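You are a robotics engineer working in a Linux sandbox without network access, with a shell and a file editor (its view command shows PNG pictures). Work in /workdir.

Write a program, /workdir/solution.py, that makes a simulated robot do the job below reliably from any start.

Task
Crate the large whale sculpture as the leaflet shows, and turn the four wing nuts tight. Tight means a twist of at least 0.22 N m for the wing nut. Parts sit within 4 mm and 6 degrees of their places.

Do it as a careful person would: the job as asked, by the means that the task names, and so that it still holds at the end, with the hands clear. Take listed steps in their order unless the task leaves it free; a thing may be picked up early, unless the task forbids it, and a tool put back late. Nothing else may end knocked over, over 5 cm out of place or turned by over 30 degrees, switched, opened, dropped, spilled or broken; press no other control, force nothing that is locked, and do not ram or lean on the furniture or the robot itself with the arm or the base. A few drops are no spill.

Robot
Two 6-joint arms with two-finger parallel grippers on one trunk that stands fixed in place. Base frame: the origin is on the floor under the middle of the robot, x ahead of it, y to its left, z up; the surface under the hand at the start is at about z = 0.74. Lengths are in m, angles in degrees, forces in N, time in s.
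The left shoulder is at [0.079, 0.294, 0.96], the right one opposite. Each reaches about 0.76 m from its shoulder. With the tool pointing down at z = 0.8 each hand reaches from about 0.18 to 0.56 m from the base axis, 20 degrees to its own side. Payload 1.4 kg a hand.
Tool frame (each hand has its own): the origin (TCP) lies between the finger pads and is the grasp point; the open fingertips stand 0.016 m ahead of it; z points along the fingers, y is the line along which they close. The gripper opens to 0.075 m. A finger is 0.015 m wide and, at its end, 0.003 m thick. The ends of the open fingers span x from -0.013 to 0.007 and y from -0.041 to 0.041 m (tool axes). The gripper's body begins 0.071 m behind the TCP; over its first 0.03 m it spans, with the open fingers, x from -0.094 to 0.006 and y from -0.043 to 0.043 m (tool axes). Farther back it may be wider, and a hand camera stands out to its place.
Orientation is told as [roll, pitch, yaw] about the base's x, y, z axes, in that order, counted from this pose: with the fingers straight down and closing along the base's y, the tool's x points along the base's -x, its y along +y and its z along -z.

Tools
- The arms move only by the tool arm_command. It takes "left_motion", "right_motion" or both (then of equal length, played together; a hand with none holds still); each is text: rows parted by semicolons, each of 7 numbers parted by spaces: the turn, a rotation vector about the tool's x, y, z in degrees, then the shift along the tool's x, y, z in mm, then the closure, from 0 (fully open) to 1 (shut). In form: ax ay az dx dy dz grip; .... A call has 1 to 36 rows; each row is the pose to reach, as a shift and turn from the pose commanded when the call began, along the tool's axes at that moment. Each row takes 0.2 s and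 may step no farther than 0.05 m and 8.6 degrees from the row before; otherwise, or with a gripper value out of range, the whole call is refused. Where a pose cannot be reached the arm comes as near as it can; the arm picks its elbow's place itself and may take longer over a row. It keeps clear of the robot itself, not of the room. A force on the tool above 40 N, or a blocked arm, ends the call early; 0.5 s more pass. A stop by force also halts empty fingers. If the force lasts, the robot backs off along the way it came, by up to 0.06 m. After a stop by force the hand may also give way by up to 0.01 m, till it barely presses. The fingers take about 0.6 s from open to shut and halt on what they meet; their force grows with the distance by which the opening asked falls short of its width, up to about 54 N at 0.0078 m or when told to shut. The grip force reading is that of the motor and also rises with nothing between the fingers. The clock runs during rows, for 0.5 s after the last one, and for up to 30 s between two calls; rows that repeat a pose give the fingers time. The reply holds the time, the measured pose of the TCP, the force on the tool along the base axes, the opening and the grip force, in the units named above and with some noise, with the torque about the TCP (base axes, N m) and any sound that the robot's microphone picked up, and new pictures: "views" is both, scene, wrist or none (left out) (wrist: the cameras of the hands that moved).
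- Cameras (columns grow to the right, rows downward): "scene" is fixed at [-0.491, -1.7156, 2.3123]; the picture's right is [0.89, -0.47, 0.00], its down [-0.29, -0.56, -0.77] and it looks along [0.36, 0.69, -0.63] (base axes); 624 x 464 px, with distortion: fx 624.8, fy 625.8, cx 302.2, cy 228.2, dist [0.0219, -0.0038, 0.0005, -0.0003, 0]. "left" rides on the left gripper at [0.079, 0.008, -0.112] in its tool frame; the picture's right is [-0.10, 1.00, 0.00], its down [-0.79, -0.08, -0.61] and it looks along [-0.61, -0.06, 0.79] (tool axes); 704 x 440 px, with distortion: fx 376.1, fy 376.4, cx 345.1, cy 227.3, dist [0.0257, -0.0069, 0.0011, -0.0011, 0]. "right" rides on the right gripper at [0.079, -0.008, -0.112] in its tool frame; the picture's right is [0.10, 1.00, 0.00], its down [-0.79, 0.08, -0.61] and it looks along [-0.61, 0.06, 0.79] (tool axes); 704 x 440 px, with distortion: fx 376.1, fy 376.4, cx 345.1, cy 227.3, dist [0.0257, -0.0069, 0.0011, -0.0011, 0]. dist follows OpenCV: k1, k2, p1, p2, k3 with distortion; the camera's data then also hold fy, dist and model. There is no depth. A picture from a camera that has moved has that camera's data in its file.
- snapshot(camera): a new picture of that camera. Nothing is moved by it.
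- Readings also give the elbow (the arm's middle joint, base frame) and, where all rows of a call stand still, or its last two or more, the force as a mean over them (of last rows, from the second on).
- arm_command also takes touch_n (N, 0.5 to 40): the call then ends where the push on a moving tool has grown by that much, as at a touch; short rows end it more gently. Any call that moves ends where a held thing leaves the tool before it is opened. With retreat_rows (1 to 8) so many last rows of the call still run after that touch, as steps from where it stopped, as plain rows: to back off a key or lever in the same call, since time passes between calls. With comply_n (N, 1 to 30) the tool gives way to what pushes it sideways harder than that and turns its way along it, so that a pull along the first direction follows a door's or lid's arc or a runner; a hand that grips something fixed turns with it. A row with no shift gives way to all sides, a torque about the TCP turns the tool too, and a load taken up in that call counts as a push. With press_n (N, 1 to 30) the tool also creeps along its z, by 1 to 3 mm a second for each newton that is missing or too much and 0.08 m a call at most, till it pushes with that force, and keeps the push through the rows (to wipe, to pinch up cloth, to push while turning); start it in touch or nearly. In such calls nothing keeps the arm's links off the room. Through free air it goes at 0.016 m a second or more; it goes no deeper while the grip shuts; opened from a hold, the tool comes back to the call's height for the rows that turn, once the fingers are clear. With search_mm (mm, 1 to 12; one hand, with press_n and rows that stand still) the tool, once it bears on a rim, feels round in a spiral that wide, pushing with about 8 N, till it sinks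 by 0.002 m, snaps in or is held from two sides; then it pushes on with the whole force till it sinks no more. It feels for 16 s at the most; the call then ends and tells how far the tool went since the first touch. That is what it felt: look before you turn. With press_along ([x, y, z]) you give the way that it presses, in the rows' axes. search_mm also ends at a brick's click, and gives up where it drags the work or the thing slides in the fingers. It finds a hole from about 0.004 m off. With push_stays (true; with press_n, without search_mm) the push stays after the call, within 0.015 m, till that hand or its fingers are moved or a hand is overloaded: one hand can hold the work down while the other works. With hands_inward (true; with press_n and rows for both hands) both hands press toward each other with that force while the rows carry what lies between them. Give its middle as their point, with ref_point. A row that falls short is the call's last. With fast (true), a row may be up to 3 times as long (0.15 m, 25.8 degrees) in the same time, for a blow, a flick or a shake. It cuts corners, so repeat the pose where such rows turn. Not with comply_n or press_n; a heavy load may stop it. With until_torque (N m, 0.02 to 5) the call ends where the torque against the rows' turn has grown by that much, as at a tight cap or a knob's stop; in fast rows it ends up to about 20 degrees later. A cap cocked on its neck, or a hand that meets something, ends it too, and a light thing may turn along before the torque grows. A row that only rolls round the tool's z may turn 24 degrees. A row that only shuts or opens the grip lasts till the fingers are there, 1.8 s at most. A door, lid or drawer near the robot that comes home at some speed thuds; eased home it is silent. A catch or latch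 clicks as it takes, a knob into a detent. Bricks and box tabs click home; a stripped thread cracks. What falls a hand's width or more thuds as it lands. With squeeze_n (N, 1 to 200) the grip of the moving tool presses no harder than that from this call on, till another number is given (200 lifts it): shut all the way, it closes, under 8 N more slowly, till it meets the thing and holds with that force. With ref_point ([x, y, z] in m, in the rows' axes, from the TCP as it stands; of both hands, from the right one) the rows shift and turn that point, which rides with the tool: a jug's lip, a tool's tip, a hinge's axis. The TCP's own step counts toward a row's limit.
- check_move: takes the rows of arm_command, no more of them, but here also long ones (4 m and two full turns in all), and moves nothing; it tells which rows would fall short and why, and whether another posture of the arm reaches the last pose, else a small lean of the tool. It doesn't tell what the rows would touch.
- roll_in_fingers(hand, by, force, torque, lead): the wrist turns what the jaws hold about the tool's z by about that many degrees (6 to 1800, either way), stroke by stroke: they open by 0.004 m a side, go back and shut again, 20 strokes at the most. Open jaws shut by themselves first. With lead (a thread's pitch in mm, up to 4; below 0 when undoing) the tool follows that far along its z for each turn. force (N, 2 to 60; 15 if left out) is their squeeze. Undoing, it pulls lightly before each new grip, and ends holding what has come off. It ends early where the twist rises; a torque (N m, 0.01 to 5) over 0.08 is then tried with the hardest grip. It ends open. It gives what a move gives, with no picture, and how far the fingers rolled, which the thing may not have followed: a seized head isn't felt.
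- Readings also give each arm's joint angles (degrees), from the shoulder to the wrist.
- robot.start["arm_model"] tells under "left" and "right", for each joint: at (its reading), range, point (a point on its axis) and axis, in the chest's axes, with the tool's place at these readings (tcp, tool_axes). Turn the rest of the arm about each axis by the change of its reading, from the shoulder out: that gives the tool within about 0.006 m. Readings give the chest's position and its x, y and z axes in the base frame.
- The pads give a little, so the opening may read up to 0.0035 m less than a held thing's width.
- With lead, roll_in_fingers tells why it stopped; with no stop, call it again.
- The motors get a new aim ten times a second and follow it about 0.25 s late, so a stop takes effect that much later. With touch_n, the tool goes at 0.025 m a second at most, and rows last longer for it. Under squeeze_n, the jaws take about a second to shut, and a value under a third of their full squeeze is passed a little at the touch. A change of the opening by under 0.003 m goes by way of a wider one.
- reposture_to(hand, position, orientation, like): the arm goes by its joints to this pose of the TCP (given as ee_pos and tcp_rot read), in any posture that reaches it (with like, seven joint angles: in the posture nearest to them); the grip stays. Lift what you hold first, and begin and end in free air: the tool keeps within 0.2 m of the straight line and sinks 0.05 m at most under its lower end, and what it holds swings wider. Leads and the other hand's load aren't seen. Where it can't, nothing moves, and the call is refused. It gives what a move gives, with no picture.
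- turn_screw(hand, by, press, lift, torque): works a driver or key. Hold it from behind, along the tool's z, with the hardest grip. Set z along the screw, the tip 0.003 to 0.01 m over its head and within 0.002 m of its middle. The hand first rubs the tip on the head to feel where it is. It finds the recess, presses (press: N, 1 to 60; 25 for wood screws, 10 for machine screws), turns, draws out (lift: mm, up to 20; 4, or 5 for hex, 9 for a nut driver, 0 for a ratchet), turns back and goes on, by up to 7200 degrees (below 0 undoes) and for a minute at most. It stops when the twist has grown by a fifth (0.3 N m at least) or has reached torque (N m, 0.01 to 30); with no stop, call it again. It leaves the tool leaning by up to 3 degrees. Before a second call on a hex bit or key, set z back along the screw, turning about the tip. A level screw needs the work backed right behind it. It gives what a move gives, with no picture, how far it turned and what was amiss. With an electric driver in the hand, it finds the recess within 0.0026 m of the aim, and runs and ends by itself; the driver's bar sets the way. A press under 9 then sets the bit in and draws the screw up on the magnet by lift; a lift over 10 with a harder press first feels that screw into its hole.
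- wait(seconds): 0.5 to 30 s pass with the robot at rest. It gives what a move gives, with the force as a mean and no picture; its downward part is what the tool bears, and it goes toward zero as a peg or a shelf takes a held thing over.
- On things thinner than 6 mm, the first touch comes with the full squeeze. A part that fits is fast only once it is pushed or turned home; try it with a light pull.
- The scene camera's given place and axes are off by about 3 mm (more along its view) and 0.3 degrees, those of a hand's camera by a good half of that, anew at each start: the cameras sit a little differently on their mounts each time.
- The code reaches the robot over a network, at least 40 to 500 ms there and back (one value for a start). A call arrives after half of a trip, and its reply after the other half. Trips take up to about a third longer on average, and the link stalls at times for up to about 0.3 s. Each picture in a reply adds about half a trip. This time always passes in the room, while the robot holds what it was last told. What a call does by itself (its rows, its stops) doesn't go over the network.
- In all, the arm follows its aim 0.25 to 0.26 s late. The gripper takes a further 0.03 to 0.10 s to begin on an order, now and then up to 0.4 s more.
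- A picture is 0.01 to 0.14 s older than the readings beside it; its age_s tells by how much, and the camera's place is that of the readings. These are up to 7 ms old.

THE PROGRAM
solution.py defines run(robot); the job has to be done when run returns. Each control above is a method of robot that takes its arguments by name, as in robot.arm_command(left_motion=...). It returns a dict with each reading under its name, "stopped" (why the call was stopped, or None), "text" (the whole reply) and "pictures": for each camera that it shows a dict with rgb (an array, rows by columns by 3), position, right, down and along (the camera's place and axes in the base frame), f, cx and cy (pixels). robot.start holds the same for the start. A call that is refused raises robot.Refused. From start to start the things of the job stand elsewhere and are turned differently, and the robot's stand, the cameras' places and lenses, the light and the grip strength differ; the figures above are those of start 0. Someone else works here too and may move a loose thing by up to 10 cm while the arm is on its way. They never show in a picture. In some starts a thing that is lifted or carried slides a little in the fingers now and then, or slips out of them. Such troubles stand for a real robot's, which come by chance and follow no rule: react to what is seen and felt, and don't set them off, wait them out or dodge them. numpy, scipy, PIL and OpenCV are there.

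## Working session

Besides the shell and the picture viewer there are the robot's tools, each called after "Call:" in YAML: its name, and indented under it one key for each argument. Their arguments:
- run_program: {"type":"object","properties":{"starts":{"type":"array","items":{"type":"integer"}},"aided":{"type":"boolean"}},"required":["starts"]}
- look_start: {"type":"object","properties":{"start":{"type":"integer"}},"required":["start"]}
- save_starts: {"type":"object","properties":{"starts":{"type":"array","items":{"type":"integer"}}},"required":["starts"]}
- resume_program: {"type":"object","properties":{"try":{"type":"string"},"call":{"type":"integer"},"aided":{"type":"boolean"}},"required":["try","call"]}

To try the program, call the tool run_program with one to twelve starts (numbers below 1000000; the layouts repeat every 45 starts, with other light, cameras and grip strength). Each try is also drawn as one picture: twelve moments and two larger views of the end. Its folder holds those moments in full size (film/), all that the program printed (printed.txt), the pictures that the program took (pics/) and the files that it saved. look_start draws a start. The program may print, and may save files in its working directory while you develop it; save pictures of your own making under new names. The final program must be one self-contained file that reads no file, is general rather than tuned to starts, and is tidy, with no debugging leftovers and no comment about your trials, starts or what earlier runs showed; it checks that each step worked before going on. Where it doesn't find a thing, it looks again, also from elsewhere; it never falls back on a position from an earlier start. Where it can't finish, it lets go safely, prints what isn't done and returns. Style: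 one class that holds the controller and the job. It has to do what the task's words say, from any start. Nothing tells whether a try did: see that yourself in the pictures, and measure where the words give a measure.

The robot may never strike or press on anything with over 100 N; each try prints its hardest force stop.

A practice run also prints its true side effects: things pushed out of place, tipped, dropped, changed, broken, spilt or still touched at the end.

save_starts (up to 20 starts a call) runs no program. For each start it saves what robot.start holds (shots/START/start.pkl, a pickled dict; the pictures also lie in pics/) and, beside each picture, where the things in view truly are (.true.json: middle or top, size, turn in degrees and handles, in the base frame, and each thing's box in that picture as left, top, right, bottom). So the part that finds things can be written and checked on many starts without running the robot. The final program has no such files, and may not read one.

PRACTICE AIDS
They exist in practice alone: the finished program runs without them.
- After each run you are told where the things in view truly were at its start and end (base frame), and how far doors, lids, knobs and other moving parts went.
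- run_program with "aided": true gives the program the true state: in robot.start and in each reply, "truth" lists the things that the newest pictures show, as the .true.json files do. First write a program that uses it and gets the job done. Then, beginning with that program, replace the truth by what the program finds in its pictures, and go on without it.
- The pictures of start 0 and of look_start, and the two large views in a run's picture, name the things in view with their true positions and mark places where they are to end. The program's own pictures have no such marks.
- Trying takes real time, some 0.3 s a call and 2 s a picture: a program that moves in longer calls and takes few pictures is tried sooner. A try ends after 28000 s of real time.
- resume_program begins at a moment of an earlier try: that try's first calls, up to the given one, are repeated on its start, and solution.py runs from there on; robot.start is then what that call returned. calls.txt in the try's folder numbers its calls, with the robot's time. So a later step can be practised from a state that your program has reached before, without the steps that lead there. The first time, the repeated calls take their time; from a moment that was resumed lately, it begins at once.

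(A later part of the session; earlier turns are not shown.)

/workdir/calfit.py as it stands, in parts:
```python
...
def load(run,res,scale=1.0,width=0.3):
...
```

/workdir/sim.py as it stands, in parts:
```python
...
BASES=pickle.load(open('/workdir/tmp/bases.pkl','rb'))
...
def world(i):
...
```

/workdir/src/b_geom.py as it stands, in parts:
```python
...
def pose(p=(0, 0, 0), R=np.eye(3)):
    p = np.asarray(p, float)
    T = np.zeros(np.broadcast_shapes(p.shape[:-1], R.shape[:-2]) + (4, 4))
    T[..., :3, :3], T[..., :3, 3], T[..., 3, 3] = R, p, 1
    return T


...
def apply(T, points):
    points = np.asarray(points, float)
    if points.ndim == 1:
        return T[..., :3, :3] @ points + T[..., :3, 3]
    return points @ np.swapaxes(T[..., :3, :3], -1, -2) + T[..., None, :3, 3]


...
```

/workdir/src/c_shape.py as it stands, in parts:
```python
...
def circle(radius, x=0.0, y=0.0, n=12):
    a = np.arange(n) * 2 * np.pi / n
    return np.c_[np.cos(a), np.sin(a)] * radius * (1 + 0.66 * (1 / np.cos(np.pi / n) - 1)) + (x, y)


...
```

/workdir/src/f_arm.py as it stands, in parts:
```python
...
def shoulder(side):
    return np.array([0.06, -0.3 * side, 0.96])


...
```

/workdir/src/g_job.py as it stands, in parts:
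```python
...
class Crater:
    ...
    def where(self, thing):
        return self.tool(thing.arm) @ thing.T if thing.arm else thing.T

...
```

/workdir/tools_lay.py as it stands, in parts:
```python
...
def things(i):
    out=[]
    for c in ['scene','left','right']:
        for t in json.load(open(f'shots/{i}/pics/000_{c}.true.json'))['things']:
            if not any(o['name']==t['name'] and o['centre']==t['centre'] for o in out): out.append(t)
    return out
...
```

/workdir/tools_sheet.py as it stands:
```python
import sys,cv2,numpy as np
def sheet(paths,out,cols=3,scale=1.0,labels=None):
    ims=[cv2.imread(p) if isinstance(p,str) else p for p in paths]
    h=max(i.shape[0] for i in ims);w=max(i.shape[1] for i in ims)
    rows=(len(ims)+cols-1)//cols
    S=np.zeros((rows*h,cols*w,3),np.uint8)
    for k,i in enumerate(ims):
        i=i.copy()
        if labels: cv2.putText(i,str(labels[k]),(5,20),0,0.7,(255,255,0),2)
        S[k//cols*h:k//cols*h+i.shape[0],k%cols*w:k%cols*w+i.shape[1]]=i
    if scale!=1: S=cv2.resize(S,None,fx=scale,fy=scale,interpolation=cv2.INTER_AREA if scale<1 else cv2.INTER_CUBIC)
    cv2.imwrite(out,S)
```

```bash
cd /workdir; cat harness.py build.py ed.py tr.sh; cat zoom.py | head -80; ls runs | tail -20
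```

```text
import glob,pickle,sys,time,json,os,io,traceback
os.environ.setdefault('OMP_NUM_THREADS','1');os.environ.setdefault('OPENBLAS_NUM_THREADS','1')
_src=''.join(open(_f).read() for _f in sorted(glob.glob('/workdir/src/*.py')))
import linecache; linecache.cache['all.py']=(len(_src),None,_src.splitlines(True),'all.py')
exec(compile(_src,'all.py','exec'))
cv2.setNumThreads(1)
np.set_printoptions(precision=2,suppress=True,linewidth=200)
U6=np.repeat([MM,DEG],3)
def parts_of(kit):
    d={p.name:p for p in vars(kit).values() if isinstance(p,Record)}
    for n,(a,b) in kit.racks.items(): d[n+' rack']=a; d[n+' rack empty']=b
    return d
def dumps(obj,kit):
    ids={id(p):n for n,p in parts_of(kit).items()}
    f=io.BytesIO(); P=pickle.Pickler(f); P.persistent_id=lambda o:ids.get(id(o)) if isinstance(o,Record) else None; P.dump(obj); return f.getvalue()
def loads(b,kit):
    P=pickle.Unpickler(io.BytesIO(b)); d=parts_of(kit); P.persistent_load=lambda n:d[n]; return P.load()
def fmt(T): return '(%.1f %.1f %.1f|%s)'%(*(T[:3,3]/MM),' '.join('%.1f'%a for a in Rotation.from_matrix(T[:3,:3]).as_euler('xyz',degrees=True)))
SKIP=('robot','kit','room','stand','log','shots','last_view','out','t0')
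class Dev(Crater):
    def __init__(self,robot,resume=None):
        self.log=[];self.shots=[];self.last_view=None;self.n=0;self.clock=0;self.out=open('trace.txt','a');self.t0=time.time()
        if resume is None: Crater.__init__(self,robot); return
        self.robot,self.kit,self.room,self.stand=robot,make_kit(),room_shape(),stand_shape()
        vars(self).update(loads(open(resume,'rb').read(),self.kit))
        for arm in self.arms: arm.lookouts=lookouts(arm.side); arm.balls=hand_balls(arm.side)
        new=make_steps(self.kit)
        for name,seats in self.steps.items():
            for a,b in zip(seats,new[name]): vars(a).update(vars(b),thing=a.thing,done=getattr(a,'done',bool(a.thing)))
        print('resumed',resume,self.clock,robot.start['clock'])
    def say(self,*a,show=False):
        s='[%d %.0f] '%(self.n,self.clock)+' '.join(str(x) for x in a); self.out.write(s+'\n'); self.out.flush()
        if show: print(s)
    def flush_view(self):
        v=self.last_view
        if v is not None:
            self.shots.append(dict(n=v.n,arm=v.arm.name,T=self.tool(v.arm)@v.arm.mount,mount=v.arm.mount,q=v.q,width=v.arm.width,prior=v.prior,T0=v.T0,tag=getattr(v,'tag',''),
                things=[(t.part,self.where(t)) for t in self.things],free=np.packbits(v.free)[::1].tobytes() if False else cv2.imencode('.png',v.free)[1]))
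            self.last_view=None
    def call(self,control,**a):
        self.flush_view()
        r=Crater.call(self,control,**a); self.n+=1; self.clock=r['clock']
        self.log.append((self.n,control,a,{k:v for k,v in r.items() if k!='pictures'},[self.tool(x) for x in self.arms],[x.aim for x in self.arms]))
        if r.get('stopped'): self.say('STOPPED',control,r['stopped'])
        if 'out of reach' in r['text']: self.say('SHORT',[l for l in r['text'].split('\n') if 'out of reach' in l])
        if 'sound' in r['text'].lower(): self.say('SOUND',[l for l in r['text'].split('\n') if 'sound' in l.lower()])
        return r
    def picture(self,arm):
        v=Crater.picture(self,arm); v.n=self.n; v.prior=[self.where(t) for t in self.things]; v.T0=v.T; v.q=arm.q; self.last_view=v; return v
    def track(self,view,thing,*a,**k):
        T0=inv(self.tool(view.arm))@self.where(thing); f=Crater.track(self,view,thing,*a,**k)
        if f.seen: self.say('  track',view.arm.name,thing.part.name,'ok' if f.found else 'NO','share %.2f seen %.0f sur %.0f'%(f.share,f.seen,getattr(f,'surprise',0)),offset(T0,inv(self.tool(view.arm))@self.where(thing))/U6)
        return f
    def detect(self,views,part,*a,**k):
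        t=time.process_time(); F=Crater.detect(self,views,part,*a,**k)
        self.say('detect',part.name,'%.1fs'%(time.process_time()-t),*['\n      %s share %.2f merit %.0f lead %.0f'%(fmt(f.T),f.share,f.merit,f.lead) for f in F]); return F
    def note(self,arm,tag,miss):
        self.say(tag,*(miss/MM).round(1),'F',arm.force.round(0),'w %.1f'%(arm.width/MM))
    def settle(self,arm,goal,within,*a,**k):
        n=self.n; m=Crater.settle(self,arm,goal,within,*a,**k); self.say('settle %.2f in %d'%(m/MM,self.n-n)); return m
    def carry(self,m):
        G=m.thing.part.grasps[m.grasp]
        self.say('MOVE',m.thing.part.name,fmt(m.thing.T),m.arm.name,'tilt %.0f/%.0f skew %.0f'%(np.degrees(np.arccos(-(m.thing.T@m.reach)[2,2])),np.degrees(np.arccos(-(m.target@G)[2,2])),norm(offset(G,m.reach)[3:])/DEG),'pinch',m.thing.part.pinches[m.grasp]/MM,'cost %.1f'%m.cost,'seat' if m.seat else 'spot',fmt(m.target))
        Crater.carry(self,m)
    def advance(self,seats):
        try: Crater.advance(self,seats)
        except Exception as e: self.say('TROUBLE',repr(e),traceback.extract_tb(e.__traceback__)[-2].name); raise
        finally: self.checkpoint(seats[0].part.name[:4])
    def survey(self):
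        Crater.survey(self); self.checkpoint('survey')
    def search(self,views,thing,*a,**k):
        T0=self.where(thing); r=Crater.search(self,views,thing,*a,**k); self.say('  search',thing.part.name,r,offset(T0,self.where(thing))/U6); return r
    def plan_stroke(self,nut):
        arm,tools=Crater.plan_stroke(self,nut); self.say('STROKE',arm.name,fmt(nut.T),5*len(tools)-5,'tilt %.0f'%np.degrees(np.arccos(-tools[0][2,2]))); return arm,tools
    def grip(self,arm,thing,k):
        Crater.grip(self,arm,thing,k); self.say('grip w %.1f'%(arm.width/MM))
    def checkpoint(self,name):
        self.flush_view()
        open('ck_%s_%d.pkl'%(name,self.n),'wb').write(dumps({k:v for k,v in vars(self).items() if k not in SKIP},self.kit)); self.save()
    def save(self):
        self.flush_view()
        open('log.pkl','wb').write(dumps((self.log,self.shots),self.kit))
def guarded(J,f):
    try: f()
    except Exception as e:
        J.say(traceback.format_exc()); print(traceback.format_exc()[-300:])
    J.checkpoint('end'); J.say('end cpu %.0f wall %.0f'%(time.process_time(),time.time()-J.t0),show=True)
import sys,glob
src=''.join(open(f).read() for f in sorted(glob.glob('/workdir/src/*.py')))
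mode=sys.argv[1]
if mode=='dev':
    h=open('/workdir/harness.py').read(); h=h[h.index('cv2.setNumThreads'):]
    src=src[:src.index('def run(robot):')]+'import pickle,time,io,traceback\n'+h+'\ndef run(robot):\n    J=Dev(robot); guarded(J,J.do_job)\n'
elif mode=='resume':
    src='''import sys
sys.path.insert(0,'/workdir')
from harness import *
def run(robot):
    J=Dev(robot,resume='/workdir/runs/%s')
    def job():
        %s
    guarded(J,job)
'''%(sys.argv[2],sys.argv[3] if len(sys.argv)>3 else 'J.survey=lambda:None; J.do_job()')
open('/workdir/solution.py','w').write(src)
def sub(f,a,b):
    f=f if '/' in f or f.endswith('.py') else __import__('glob').glob('/workdir/src/%s*'%f)[0]
    s=open(f).read(); assert s.count(a)==1,(f,a[:80],s.count(a)); open(f,'w').write(s.replace(a,b))
def cut(f,start,end,new):
    f=f if '/' in f or f.endswith('.py') else __import__('glob').glob('/workdir/src/%s*'%f)[0]
    s=open(f).read(); assert s.count(start)==1,(start,s.count(start)); i=s.index(start); j=s.index(end,i+len(start)) if end else len(s); open(f,'w').write(s[:i]+new+s[j:])
#!/bin/bash
grep -v "track\|detect\|share\|settle" runs/$1/trace.txt | cut -c1-${2:-150} | awk '{ if ($3=="peck") {p++; last=$0} else if ($3=="stroke") {s++; last=$0} else { if(p) print "   pecks:",p,last; if(s) print "   strokes:",s,last; p=0; s=0; print } }'
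# zoom.py part run:n run:n ... [raw] [size=..]  crops round the held / named part
from show import *
part=sys.argv[1]; ims=[]; names=[]; runs={}
opt=dict(a.split('=') for a in sys.argv[2:] if '=' in a); S=int(opt.get('size',320)); cols=int(opt.get('cols',4))
for a in sys.argv[2:]:
    if ':' not in a: continue
    r,ns=a.split(':'); r=r if '_' in r else sorted(glob.glob('/workdir/runs/*_start'+r+'/log.pkl'))[-1].split('/')[-2]
    R=runs.setdefault(r,None) or Run(r); runs[r]=R
    for n in ns.split(','):
        v=R.view(int(n)); C=[(p,T) for p,T in v.sh['things'] if p.name.startswith(part)]
        tools=[e[4] for e in R.log if e[0]==int(n)][0]
        mid=lambda c:apply(c[1],c[0].shape.middle)
        p,T=min(C,key=lambda c:min(norm(mid(c)-t[:3,3]) for t in tools))
        uv=project(v,apply(T,np.vstack(p.shape.corners))); c=(uv.min(0)+uv.max(0))/2; h=max((uv.max(0)-uv.min(0)).max()*float(opt.get('pad',0.7)),30)
        A=np.array([[S/2/h,0,S/2-c[0]*S/2/h],[0,S/2/h,S/2-c[1]*S/2/h]])
        im=cv2.warpAffine(np.ascontiguousarray(v.rgb[...,::-1]),A,(S,S),flags=cv2.INTER_CUBIC)
        if 'gain' in opt: im=(255*(im/255.)**0.6).astype(np.uint8)
        if 'both' in sys.argv: ims.append(im.copy()); names.append(r[-2:]+':'+n)
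        if 'raw' not in sys.argv:
            for sh,P in v.items:
                pts,_=visible_edges(v,sh,P,[o for o in v.items if o[1] is not P])
                for q in project(v,apply(P,pts))@A[:,:2].T+A[:,2] if len(pts) else []: cv2.circle(im,tuple((q*16).astype(int)),14,(0,255,0) if P is T else (255,0,255),-1,cv2.LINE_AA,4)
        ims.append(im); names.append(r[-2:]+':'+n)
sheet(ims,'/workdir/tmp/a.png',cols,1,names)
028_start8
029_start8
030_start8
031_start45
031_start46
031_start47
031_start48
031_start49
031_start50
031_start52
031_start54
031_start56
031_start59
031_start60
031_start66
032_start49
032_start54
032_start8
033_start49
033_start54
```

```bash
cd /workdir; cat sim.py; cat show.py; cat replay.py
```

```text
from dev import *
import harness as H, tools_lay
fmt=H.fmt
BASES=pickle.load(open('/workdir/tmp/bases.pkl','rb'))
KIT=make_kit()
def world(i):
    J=Crater.__new__(Crater); J.kit=kit=KIT; J.room=room_shape(); J.stand=stand_shape(); J.steps=make_steps(kit)
    J.arms=[Record(name=n,side=s,at=k*ARM_STATES,balls=hand_balls(s),q=PARKED.copy(),play=np.zeros(6),sag=np.zeros(6),grip=0,held=None,width=0.0,
        mount=np.array([[.1*s,-.79,-.61,.079],[1,.08*s,.06*s,-.008*s],[0,-.61,.79,-.112],[0,0,0,1]])) for k,(n,s) in enumerate((('left',-1),('right',1)))]
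    J.left,J.right=J.arms
    J.x=np.zeros(2*ARM_STATES); J.P=np.eye(2*ARM_STATES)*1e-8; b=BASES[i%45]
    for a in J.arms: J.x[a.at+30:a.at+33]=-b
    J.things=[]; J.base=J.add_thing(kit.base,pose(),np.zeros((6,6))); J.bench=np.array([[-0.215,-0.6],[0.268,0.55]])
    T=tools_lay.things(i%45); names={'foam cradle':kit.cradle,'large whale sculpture':kit.whale,'corner post':kit.post,'crate lid':kit.lid}
    Z=np.zeros((6,6))
    for t in T:
        if t['name'] in names:
            c=(np.array(t['centre'])-b)/MM; J.add_thing(names[t['name']],flat(c[0],c[1],TABLE,t['yaw']),Z)
    for n in ('long','short'):
        S=[t for t in T if t['name']==n+' slat']
        if len(S)<4: print('  only',len(S),n,end='')
        if not S: continue
        c=(np.mean([t['centre'] for t in S],0)-b)/MM; R=flat(c[0],c[1],TABLE,S[0]['yaw'])
        J.add_thing(kit.racks[n][1],R,Z)
        for p in rack_places(): J.add_thing(getattr(kit,n),R@p,Z)
    rng=np.random.default_rng(i)
    while len(J.of_kind(kit.nut))<4:
        P=flat(rng.uniform(-200,185),rng.uniform(-290,200),TABLE,rng.uniform(0,180))
        if P[0,3]+b[0]>0.2 and min(distance(s,apply(inv(Q),P[:3,3]+EZ*0.005)) for s,Q in J.scenery())>0.035: J.add_thing(kit.nut,P,Z)
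    return J
def describe(J,p):
    G=p.thing.part.grasps[p.grasp]; sk=norm(offset(G,p.reach)[3:])/DEG; return '%s%.0f/%.0f%s:%.1f'%(p.arm.name[0],np.degrees(np.arccos(-(p.thing.T@p.reach)[2,2])),np.degrees(np.arccos(-(p.target@G)[2,2])),'s%.0f'%sk if sk>1 else '',p.cost)
def dry(i):
    J=world(i); out=[]; bad=[]
    for name,seats in J.steps.items():
        o=[]
        for part in {id(s.part):s.part for s in seats}.values():
            for _ in range(10):
                op=[s for s in seats if s.part is part and not s.thing]; loose=[t for t in J.of_kind(part) if not t.seat]
                if not op or not loose: break
                p=J.plan(op)
                if not np.isfinite(p.cost):
                    o.append('X[out %s in %s]'%('/'.join(''.join('LR'[a] for a in(0,1) if np.isfinite(J.cheapest([x],np.where(x.arms[0]==a,0,np.inf))[0])) or '-' for x in p.outs),'/'.join(''.join('LR'[a] for a in(0,1) if np.isfinite(J.cheapest([w],np.where(w.arms[0]==a,0,np.inf))[0])) or '-' for w in p.ways)))
                    bad.append(name+':'+part.name[:5]+o[-1])
                    for s,t in zip(op,loose): s.thing=t; t.seat=s; t.T=s.T
                    break
                o.append(('' if p.thing.part is part else '<'+p.thing.part.name+'>')+describe(J,p)+('' if p.seat else '*')+('' if not p.seat or abs((p.target@pose(part.shape.middle))[2,3]-(p.seat.T@pose(part.shape.middle))[2,3])<1e-3 else 'v%.0f'%(((p.target@pose(part.shape.middle))[2,3]-(p.seat.T@pose(part.shape.middle))[2,3])/MM)))
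                if p.seat: p.seat.thing=p.thing; p.thing.seat=p.seat; p.thing.T=p.seat.T
                else: p.thing.T=p.target
            else: bad.append(name+' LOOP')
        hard=[x for x in o if x[0]!='X' and (float(x.split(':')[1].split('v')[0].strip('*'))>5 or '*' in x)]
        if hard: bad.append(name[:3]+'{'+' '.join(hard[:4])+'}')
        out.append(name[:5]+' '+' '.join(o))
    return out,bad
if __name__=='__main__':
    for i in eval(sys.argv[1]):
        t=time.time(); out,bad=dry(i)
        print(i,BASES[i][:2].round(2),'%.0fs'%(time.time()-t),*(['\n     '+o for o in out] if len(sys.argv)>2 else bad),flush=True)
from dev import *
import harness as H
class Run:
    def __init__(s,name,kit=None):
        s.dir='/workdir/runs/'+name; s.kit=kit or make_kit(); s.log,s.shots=H.loads(open(s.dir+'/log.pkl','rb').read(),s.kit)
    def view(s,sh):
        if isinstance(sh,int): sh=[x for x in s.shots if x['n']==sh][0]
        N=[e[0] for e in s.log if 'views' in e[2]]; F=sorted(glob.glob(s.dir+'/pics/*.png'),key=lambda f:int(f.split('/')[-1].split('_')[0]))[-len(N):]
        f=F[N.index(sh['n'])][:-4]; assert f.endswith(sh['arm'])
        p=json.load(open(f+'.json')); p=p.get('camera',p)
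        p['rgb']=cv2.imread(f+'.png')[...,::-1]; p.setdefault('f',p.get('fx'))
        v=make_view(p); v.T=sh['T']; v.free=cv2.imdecode(sh['free'],0); v.sh=sh; v.rgb=p['rgb']; v.items=[(pt.shape,T) for pt,T in sh['things']]; v.arm=Record(mat=None)
        return v
    def state(s,name='end'):
        f=sorted(glob.glob(s.dir+'/ck_%s_*.pkl'%name))[-1] if not name.endswith('.pkl') else s.dir+'/'+name
        J=Crater.__new__(Crater); vars(J).update(H.loads(open(f,'rb').read(),s.kit)); J.kit=s.kit; J.room=room_shape(); J.stand=stand_shape()
        for arm in J.arms: arm.balls=hand_balls(arm.side)
        return J
fmt=H.fmt
if __name__=='__main__':
    # show.py run n1,n2,.. [cols] [scale] [crop x0,y0,x1,y1] [raw]
    R=Run(sys.argv[1]); a=sys.argv[2]
    ns=[x['n'] for x in R.shots if int(a.split('-')[0])<=x['n']<=int(a.split('-')[1])] if '-' in a else [int(x) for x in a.split(',')]
    cols=int(sys.argv[3]) if len(sys.argv)>3 else 3; sc=float(sys.argv[4]) if len(sys.argv)>4 else 0.7
    crop=[int(x) for x in sys.argv[5].split(',')] if len(sys.argv)>5 and ',' in sys.argv[5] else None
    ims=[]
    for n in ns:
        v=R.view(n); ims.append(draw(v,[] if 'raw' in sys.argv else v.items,max(sc,1),crop,rgb=v.rgb,mask='mask' in sys.argv))
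    sheet(ims,'/workdir/tmp/a.png',cols,min(sc,1),ns)
from show import *
class Fake:
    class Refused(Exception): pass
    def __init__(s,R):
        s.R=R; i=int(R.dir.split('start')[-1]); s.start=start(i) if os.path.exists('/workdir/shots/%d'%i) else R.start
    def arm_command(s,**k): return s.cur
def replay(name,upto=10**9,verbose=True,kit=None):
    R=Run(name,kit); r=Fake(R); J=Crater(r); J.kit=R.kit; J.base.part=R.kit.base; shots={x['n']:x for x in R.shots}; first=set(); views=[]
    for n,control,a,o,tools,aims in R.log:
        if n>upto: break
        if n not in shots: J.read(o); continue
        v=R.view(n); arm=getattr(J,v.sh['arm'])
        r.cur=dict(o,pictures={arm.name:dict(rgb=v.rgb,f=v.f[0],fy=v.f[1],cx=v.c[0],cy=v.c[1],dist=v.dist)})
        v=J.picture(arm); v.n=n; T0=J.tool(arm); t=time.time()
        if arm.name not in first:
            ok=J.find_base(v); 
            if ok: first.add(arm.name)
            else: print('base not found',n); continue
        else:
            f=J.track(v,J.base)
            if verbose and f.seen: print(n,arm.name,f.found,'share %.2f seen %.0f sur %.0f'%(f.share,f.seen,f.surprise),(offset(T0,J.tool(arm))/U6).round(2),'%.2fs'%(time.time()-t))
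        v.T=J.tool(arm)@arm.mount; v.slopes={}; views.append(v)
    return J,views
def ident(J,views,verbose=True):
    points=grid(BENCH,0.015,TABLE*MM)
    mat=np.any([J.colours(view)["mat"][cells(view,project(view,points))] for view in views],0)
    J.bench=np.percentile(points[mat,:2],(0.7,99.3),0)
    od=Crater.detect
    def det(self,views,part,*a,**k):
        t=time.time(); F=od(self,views,part,*a,**k)
        if verbose: print(part.name,'%.1fs'%(time.time()-t),*['\n      %s share %.2f merit %.0f lead %.0f'%(fmt(f.T),f.share,f.merit,f.lead) for f in F])
        return F
    Crater.detect=det
    try: return J.identify(views)
    finally: Crater.detect=od
if __name__=='__main__':
    J,views=replay(sys.argv[1]); print(ident(J,views[:int(sys.argv[2])]))
    sheet([draw(v,J.scenery()) for v in views[:12]],'tmp/a.png',4,0.5,[v.n for v in views])
```

```bash
cd /workdir; ls shots/0 shots/0/pics; python -c "
import json;d=json.load(open([f for f in __import__('glob').glob('shots/0/**/*scene.true.json',recursive=True)][0]))
d=d if isinstance(d,list) else d.get('things',d)
for t in d: print(t)
" | cut -c1-330; cat dev.py | head -40; cat tools_lay.py | head -50
```

```text
shots/0:
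pics
start.pkl

shots/0/pics:
000_left.json
000_left.png
000_left.true.json
000_right.json
000_right.png
000_right.true.json
000_scene.json
000_scene.png
000_scene.true.json
{'name': 'foam cradle', 'centre': [0.523, 0.049, 0.758], 'size': [0.058, 0.016, 0.036], 'yaw': -131.0, 'tilt': 0, 'foot_top_z': [0.74, 0.776], 'box': [318, 198, 324, 213]}
{'name': 'foam cradle', 'centre': [0.533, -0.057, 0.758], 'size': [0.058, 0.016, 0.036], 'yaw': 141.0, 'tilt': 0, 'foot_top_z': [0.74, 0.776], 'box': [328, 213, 344, 224]}
{'name': 'large whale sculpture', 'centre': [0.522, 0.321, 0.761], 'size': [0.166, 0.1, 0.041], 'yaw': 130.0, 'tilt': 0, 'foot_top_z': [0.74, 0.781], 'box': [282, 166, 296, 181]}
{'name': 'corner post', 'centre': [0.22, -0.189, 0.761], 'size': [0.028, 0.028, 0.095], 'yaw': 0.0, 'tilt': 82, 'foot_top_z': [0.74, 0.781], 'box': [274, 255, 294, 269]}
{'name': 'corner post', 'centre': [0.259, -0.316, 0.787], 'size': [0.028, 0.028, 0.095], 'yaw': -165.0, 'tilt': 0, 'foot_top_z': [0.74, 0.835], 'box': [301, 263, 312, 289]}
{'name': 'corner post', 'centre': [0.234, -0.094, 0.787], 'size': [0.028, 0.028, 0.095], 'yaw': -15.0, 'tilt': 0, 'foot_top_z': [0.74, 0.835], 'box': [268, 230, 278, 255]}
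{'name': 'corner post', 'centre': [0.497, -0.261, 0.787], 'size': [0.028, 0.028, 0.095], 'yaw': 44.0, 'tilt': 0, 'foot_top_z': [0.74, 0.835], 'box': [351, 233, 361, 259]}
{'name': 'long slat', 'centre': [0.29, 0.24, 0.768], 'size': [0.22, 0.008, 0.044], 'yaw': -3.0, 'tilt': 0, 'foot_top_z': [0.746, 0.79], 'box': [227, 191, 252, 202]}
{'name': 'long slat', 'centre': [0.288, 0.206, 0.768], 'size': [0.22, 0.008, 0.044], 'yaw': -3.0, 'tilt': 0, 'foot_top_z': [0.746, 0.79], 'box': [231, 189, 278, 206]}
{'name': 'long slat', 'centre': [0.286, 0.173, 0.768], 'size': [0.22, 0.008, 0.044], 'yaw': -3.0, 'tilt': 0, 'foot_top_z': [0.746, 0.79], 'box': [234, 193, 281, 211]}
{'name': 'long slat', 'centre': [0.285, 0.139, 0.768], 'size': [0.22, 0.008, 0.044], 'yaw': -3.0, 'tilt': 0, 'foot_top_z': [0.746, 0.79], 'box': [238, 197, 284, 217]}
{'name': 'short slat', 'centre': [0.278, 0.417, 0.768], 'size': [0.11, 0.008, 0.044], 'yaw': 22.0, 'tilt': 0, 'foot_top_z': [0.746, 0.79], 'box': [220, 165, 240, 185]}
{'name': 'short slat', 'centre': [0.291, 0.386, 0.768], 'size': [0.11, 0.008, 0.044], 'yaw': 22.0, 'tilt': 0, 'foot_top_z': [0.746, 0.79], 'box': [226, 168, 246, 188]}
{'name': 'short slat', 'centre': [0.304, 0.354, 0.768], 'size': [0.11, 0.008, 0.044], 'yaw': 22.0, 'tilt': 0, 'foot_top_z': [0.746, 0.79], 'box': [232, 171, 249, 190]}
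{'name': 'short slat', 'centre': [0.316, 0.323, 0.768], 'size': [0.11, 0.008, 0.044], 'yaw': 22.0, 'tilt': 0, 'foot_top_z': [0.746, 0.79], 'box': [237, 178, 251, 194]}
{'name': 'crate lid', 'centre': [0.367, -0.54, 0.756], 'size': [0.272, 0.162, 0.032], 'yaw': 0.0, 'tilt': 0, 'foot_top_z': [0.74, 0.772], 'box': [319, 287, 413, 348]}
import glob,pickle,sys,time,json,os
os.environ.setdefault('OMP_NUM_THREADS','1');os.environ.setdefault('OPENBLAS_NUM_THREADS','1')
_src=''.join(open(_f).read() for _f in sorted(glob.glob('/workdir/src/*.py')))
import linecache; linecache.cache['all.py']=(len(_src),None,_src.splitlines(True),'all.py')
exec(compile(_src,'all.py','exec'))
from tools_sheet import sheet
np.set_printoptions(precision=4,suppress=True,linewidth=170)
U6=np.repeat([MM,DEG],3)
def start(i): return pickle.load(open(f'/workdir/shots/{i}/start.pkl','rb'))
def pics(run,tags=None):
    out=[]
    for k,(tag,o,cmd) in enumerate(pickle.load(open(f'/workdir/runs/{run}/log.pkl','rb'))):
        if tags is None or tag in tags:
            for c,p in o['pictures'].items(): out.append((k,tag,c,p,o))
    return out
def draw(v,items,s=1,crop=None,flip=True,rgb=None,colours=None,mask=False):
    """items: [(shape,T)]"""
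    im=np.clip(v.smooth,0,255).astype(np.uint8) if rgb is None else rgb
    im=np.ascontiguousarray(im[...,::-1])
    if mask: im[v.free==0]=im[v.free==0]//2+np.array([60,0,0],np.uint8)
    im=cv2.resize(im,None,fx=s,fy=s,interpolation=cv2.INTER_CUBIC)
    for k,(shape,T) in enumerate(items):
        p,t=visible_edges(v,shape,T,items[:k]+items[k+1:])
        if len(p)==0: continue
        for u in (project(v,apply(T,p))+0.5)*s-0.5:
            cv2.circle(im,(int(round(u[0]*8)),int(round(u[1]*8))),5 if s<2 else 9,colours[k] if colours else (255,0,255),-1,cv2.LINE_AA,3)
    if crop is not None: im=im[max(0,int(crop[1]*s)):int(crop[3]*s),max(0,int(crop[0]*s)):int(crop[2]*s)]
    return np.ascontiguousarray(im[::-1,::-1] if flip else im)
def ortho(views,origin,du,dv,nu,nv,res,grid=10):
    U,V=np.meshgrid(np.arange(nu/res)*res,np.arange(nv/res)*res)
    X=(np.array(origin)+U[...,None]*np.array(du)+V[...,None]*np.array(dv))*MM
    L=[]
    for v in views:
        uv=project(v,X).astype(np.float32)
        im=cv2.remap(v.smooth,uv,None,cv2.INTER_CUBIC); m=cv2.remap(v.free,uv,None,cv2.INTER_NEAREST)
        im[m==0]=np.nan; L.append(im)
    import warnings; warnings.simplefilter('ignore')
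    im=np.clip(np.nan_to_num(np.nanmedian(L,0)),0,255)[...,::-1].astype(np.uint8).copy()
    a0=np.dot(origin,du);b0=np.dot(origin,dv)
    for a in np.arange(np.ceil(a0/grid)*grid,a0+nu,grid):
import json,glob,pickle,numpy as np
def things(i):
    out=[]
    for c in ['scene','left','right']:
        for t in json.load(open(f'shots/{i}/pics/000_{c}.true.json'))['things']:
            if not any(o['name']==t['name'] and o['centre']==t['centre'] for o in out): out.append(t)
    return out
if __name__=='__main__':
    names=set()
    for i in list(range(45)):
        T=things(i)
        for t in T: names.add((t['name'],tuple(t['size']),tuple(k for k in t)))
        s=pickle.load(open(f'shots/{i}/start.pkl','rb'))
        f=lambda n:' '.join(f"({t['centre'][0]:.2f},{t['centre'][1]:.2f},{t['yaw']:.0f}{'' if not t['tilt'] else ' TILT%d'%t['tilt']})" for t in T if t['name']==n)
        print(i,'cam',s['pictures']['scene']['position'].round(2),s['pictures']['scene']['rgb'].shape[:2],round(s['pictures']['scene']['f']),'chest',s['chest position'],s['pictures']['left']['rgb'].shape[:2],round(s['pictures']['left']['f']))
        print('   P',f('corner post'),'| C',f('foam cradle'),'| W',f('large whale sculpture'),'| L',f('crate lid'))
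    for n in names: print(n)
```

View /workdir/start0/pics/000_scene.png

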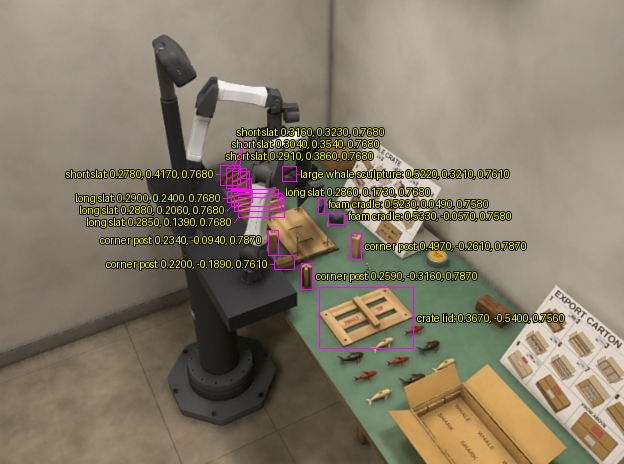

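```bash
cd /workdir; python - <<'E'
import tools_lay,pickle
B=pickle.load(open('tmp/bases.pkl','rb'))
for i in range(47):
    T=tools_lay.things(i)
    x=[(t['name'],t['centre'],t['tilt'],t['yaw']) for t in T if t['tilt']>1]
    if x: print(i,x)
E
(timeout 570 python sim.py "range(0,45,2)" > tmp/sim_a.txt &  timeout 570 python sim.py "range(1,45,2)" > tmp/sim_b.txt; wait); cat tmp/sim_a.txt tmp/sim_b.txt | sort -n | cut -c1-260
```

```text
0 [('corner post', [0.22, -0.189, 0.761], 82, 0.0)]
45 [('corner post', [0.22, -0.189, 0.761], 82, 0.0)]
0 [ 0.37 -0.04] 8s low{l0/0:4.1*} upp{l0/0:3.3*} win{l30/30s30:5.5}
1 [ 0.41 -0.16] 3s upp{r60/60:5.5v20}
2 [ 0.46 -0.16] 4s cra{<post>r42/42:5.5* r48/48s12:7.1*} low{r48/48:5.5v60} upp{l0/0:3.2*} lid{r36/36:3.4*}
3 [ 0.41 -0.15] 6s low{l18/18:4.0*} upp{l18/18:3.2*}
4 [ 0.5  -0.06] 7s wha{l38/38:8.2*} low{r54/54:6.4v45 l0/0:4.2*} upp{l0/0:3.4*} lid{r18/18:3.1*}
5 [ 0.41 -0.11] 10s low{l0/0:3.8*} upp{l6/6:3.0*} win{l48/48s15:5.4 l24/24s30:6.1}
6 [ 0.52 -0.01] 6s cra{l48/48s12:7.7} low{r60/60:10.2v60 l18/18:3.9*} upp{l60/60:10.0v10} lid:lidX[out - in LR]
7 [ 0.46 -0.02] 6s low{l0/0:4.0*}
8 [ 0.41 -0.  ] 4s wha{l36/36:3.5*} low{l30/30:5.3v45}
9 [ 0.41 -0.06] 7s low{l0/0:3.8*} upp{l0/0:3.0*}
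10 [ 0.47 -0.16] 11s wha{l24/24:9.5*} low{l0/0:3.8*} upp{l0/0:3.0*} win{l36/36s30:6.1 l54/54s30:6.8}
11 [ 0.46 -0.11] 6s wha{l36/36:4.5*} low{l18/18:3.9*} upp{l18/18:3.1*}
12 [ 0.5  -0.17] 7s cra{r48/48s24:9.4} wha{l55/55:9.2* r42/42:3.9*} low{r24/24:10.5* r30/30:8.4 l18/18:3.9*} upp{r42/42:9.4* r30/30:7.0 l18/18:3.1*} wing nuts:nutX[out - in LR]
13 [ 0.46 -0.17] 6s wha{l23/23:8.6*} low{l0/0:3.8*} upp{l0/0:3.0*} wing nuts:nutX[out - in LR]
14 [ 0.41 -0.05] 7s low{l0/0:3.8*} upp{l6/6:4.9*}
15 [ 0.41 -0.16] 5s wha{l36/36:3.4*} low{l18/18:5.5v45 l0/0:3.8*} upp{l0/0:3.0*}
16 [ 0.55 -0.07] 8s cra{r48/48s24:5.3} whale:whaleX[out - in LR] posts:postX[out - in -] lower slats:long X[out LR/LR/L in -] low{l18/18:3.9*} upper slats LOOP upp{l0/0:5.7* l0/0:5.7* l0/0:5.7* l0/0:5.7*} lid LOOP lid{r0/0:6.4* r0/0:6.4* r0/0:6.4* r0/0:6.4*} w
17 [ 0.45 -0.06] 5s low{l0/0:3.8*} lid{r19/18s6:4.6*} wing nuts:nutX[out - in LR]
18 [ 0.51 -0.06] 7s cradles:cradlX[out - in LR] cra{l42/42:6.0} whale:whaleX[out - in LR] low{r60/60:6.8v60 l0/0:3.8*} upp{l0/0:3.1*} wing nuts:nutX[out - in LR]
19 [ 0.42 -0.15] 4s upp{l0/0:3.3*}
20 [ 0.41 -0.16] 3s wha{l36/36:3.4*} upp{l0/0:3.0*}
21 [ 0.41 -0.  ] 3s wha{l23/23:5.5}
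22 [ 0.51 -0.11] 7s cra{l54/54s36:5.4} pos{r0/0:4.7*} low{r60/60:8.5v60 l0/0:3.8*} upp{r60/60:5.2v10 l0/0:3.0*} lid:lidX[out - in LR] wing nuts:nutX[out - in R] win{l48/48s15:5.8}
23 [ 0.52 -0.1 ] 6s wha{l23/23:8.7*} low{r60/60:11.1v60 l0/0:4.3*} upp{r60/60:8.5v10 l54/54:3.6*} wing nuts:nutX[out - in LR]
24 [ 0.46 -0.15] 6s wha{l36/36:4.5*} pos{r54/54:4.2*} low{l0/0:4.2*} upp{l0/0:3.4*}
25 [ 0.53 -0.15] 8s cra{<post>r72/72:8.8* r48/48:6.2*} wha{l32/32:9.1*} lower slats:long X[out LR/LR/LR in -] low{l0/0:4.3*} upper slats LOOP upp{l18/18:6.2* r12/12:5.9* r0/0:5.9* r0/0:5.9*} lid:lidX[out - in LR]
26 [ 0.47 -0.12] 5s low{l0/0:3.8*} upp{l0/0:3.0*}
27 [ 0.52 -0.11] 15s cra{l54/54:6.1* r54/54s12:7.9} wha{l24/24:9.2*} lower slats LOOP low{r54/54:6.3* r0/0:5.5* r0/0:5.5* r0/0:5.5*} upper slats LOOP upp{l0/0:5.8* l0/0:5.7* l0/0:5.7* l0/0:5.7*}
28 [ 0.46 -0.11] 7s low{l18/18:3.9*} upp{l18/18:3.1*}
29 [ 0.47 -0.15] 4s wha{l23/23:8.5*} low{r54/54:5.6v60} upp{l0/0:3.0*} lid:lidX[out - in LR] wing nuts:nutX[out - in LR]
30 [ 0.5  -0.06] 8s cra{l48/48:5.6 l60/60s24:8.7} low{r54/54:6.4v45 l0/0:3.8*} upp{l60/60:5.8v10 l0/0:3.0*} lid:lidX[out - in LR] wing nuts:nutX[out -/- in LR/LR]
31 [ 0.51 -0.16] 8s cra{l54/54s12:7.5*} wha{l23/23:10.3*} lower slats:long X[out LR/LR/LR in -] low{l36/36:4.2*} upper slats LOOP upp{l0/0:5.3* l0/0:5.3* l0/0:5.3* l0/0:5.3*} lid:lidX[out - in LR]
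32 [ 0.46 -0.11] 5s wha{l36/36:4.5*} low{l0/0:3.7*} upp{l0/0:3.0*}
33 [ 0.35 -0.16] 7s low{l0/0:3.8*} upp{l0/0:3.1*} wing nuts:nutX[out - in LR]
34 [ 0.55 -0.01] 9s cradles:cradlX[out - in LR] cra{r48/48s24:5.7} wha{l54/54s12:8.0*} posts:postX[out - in L] lower slats:long X[out LR/L/L in -] low{l0/0:3.8*} upper slats LOOP upp{l0/0:6.0* l36/36:6.0* r0/0:5.7* r0/0:5.7*} lid LOOP lid{r0/0:6.6* r0/0:6.6* r
35 [ 0.52 -0.16] 11s whale LOOP wha{l36/36:7.5* l6/6:7.4* l6/6:7.4* l6/6:7.4*} pos{r42/42s24:5.5} lower slats:long X[out LR/LR/LR in -] low{l18/18:3.9*} upper slats LOOP upp{l0/0:5.4* l0/0:5.4* l0/0:5.4* l0/0:5.4*} lid:lidX[out - in LR] wing nuts:nutX[out -/- 
36 [ 0.45 -0.16] 6s wha{l36/36:4.0*} low{l0/0:3.8*} wing nuts:nutX[out - in LR]
37 [ 0.41 -0.11] 6s low{l0/0:3.8*} upp{l6/6:3.0*}
38 [ 0.46 -0.15] 7s wha{l23/23:9.8*} low{l0/0:3.9*} upp{l0/0:3.1*}
39 [ 0.41 -0.11] 7s low{l0/0:3.8*} upp{l0/0:3.0*} win{l36/36s15:5.1}
40 [ 0.45 -0.17] 6s wha{l36/36:6.4*} low{l36/36:4.2*} upp{l36/36:3.4*}
41 [ 0.36 -0.07] 7s low{l0/0:4.2*}
42 [ 0.41 -0.07] 7s low{l0/0:3.8*}
43 [ 0.51 -0.06] 9s cradles:cradlX[out - in LR] wha{l54/54:4.2*} pos{r78/78s12:5.8} low{r60/60:7.2v60 l0/0:3.8*} upp{l0/0:3.1*} lid{r36/36:3.9*} win{r48/48s30:6.6}
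44 [ 0.51 -0.06] 7s cra{r48/48s12:7.8} wha{l42/42:5.0*} pos{r60/60:6.5*} low{r60/60:7.3v60 l0/0:3.8*} upp{l0/0:3.0*} win{r54/54s15:5.5}
```

```bash
cd /workdir; cat > t_top.py <<'E'
from sim import *
def top(J,b,title,S=0.42):
    W,Hh=int(1300*S),int(600*S); im=np.full((Hh,W,3),255,np.uint8)
    def px(p): p=(np.asarray(p)[...,:2]+b[:2])/MM; return np.stack([(620-p[...,1])*S,(760-p[...,0])*S-0*S],-1)
    for sh,T,col in [(J.room,pose(),(200,200,200)),(J.stand,pose(-b),(120,120,120))]+[(t.part.shape,J.where(t),dict(red=(0,0,220),grey=(90,90,90),wood=(60,130,190))[t.part.colour]) for t in J.things]:
        for c in sh.corners:
            cv2.polylines(im,[cv2.convexHull(px(apply(T,c)).astype(np.int32))],True,col,1,cv2.LINE_AA)
    for s in (1,-1): cv2.circle(im,tuple(px(shoulder(s)-b).astype(int).tolist()),int(510*S),(0,200,0),1)
    cv2.putText(im,title,(4,16),0,0.6,(0,0,0),2)
    return im
if __name__=='__main__':
    ims=[top(world(i),BASES[i],str(i)) for i in eval(sys.argv[1])]
    while len(ims)%3: ims.append(ims[0]*0+255)
    cv2.imwrite('tmp/a.png',np.vstack([np.hstack(ims[k:k+3]) for k in range(0,len(ims),3)]))
E
python t_top.py "[6,16,18,22,25,27,29,30,31,34,35,43]"
```

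```text
(no output)
```

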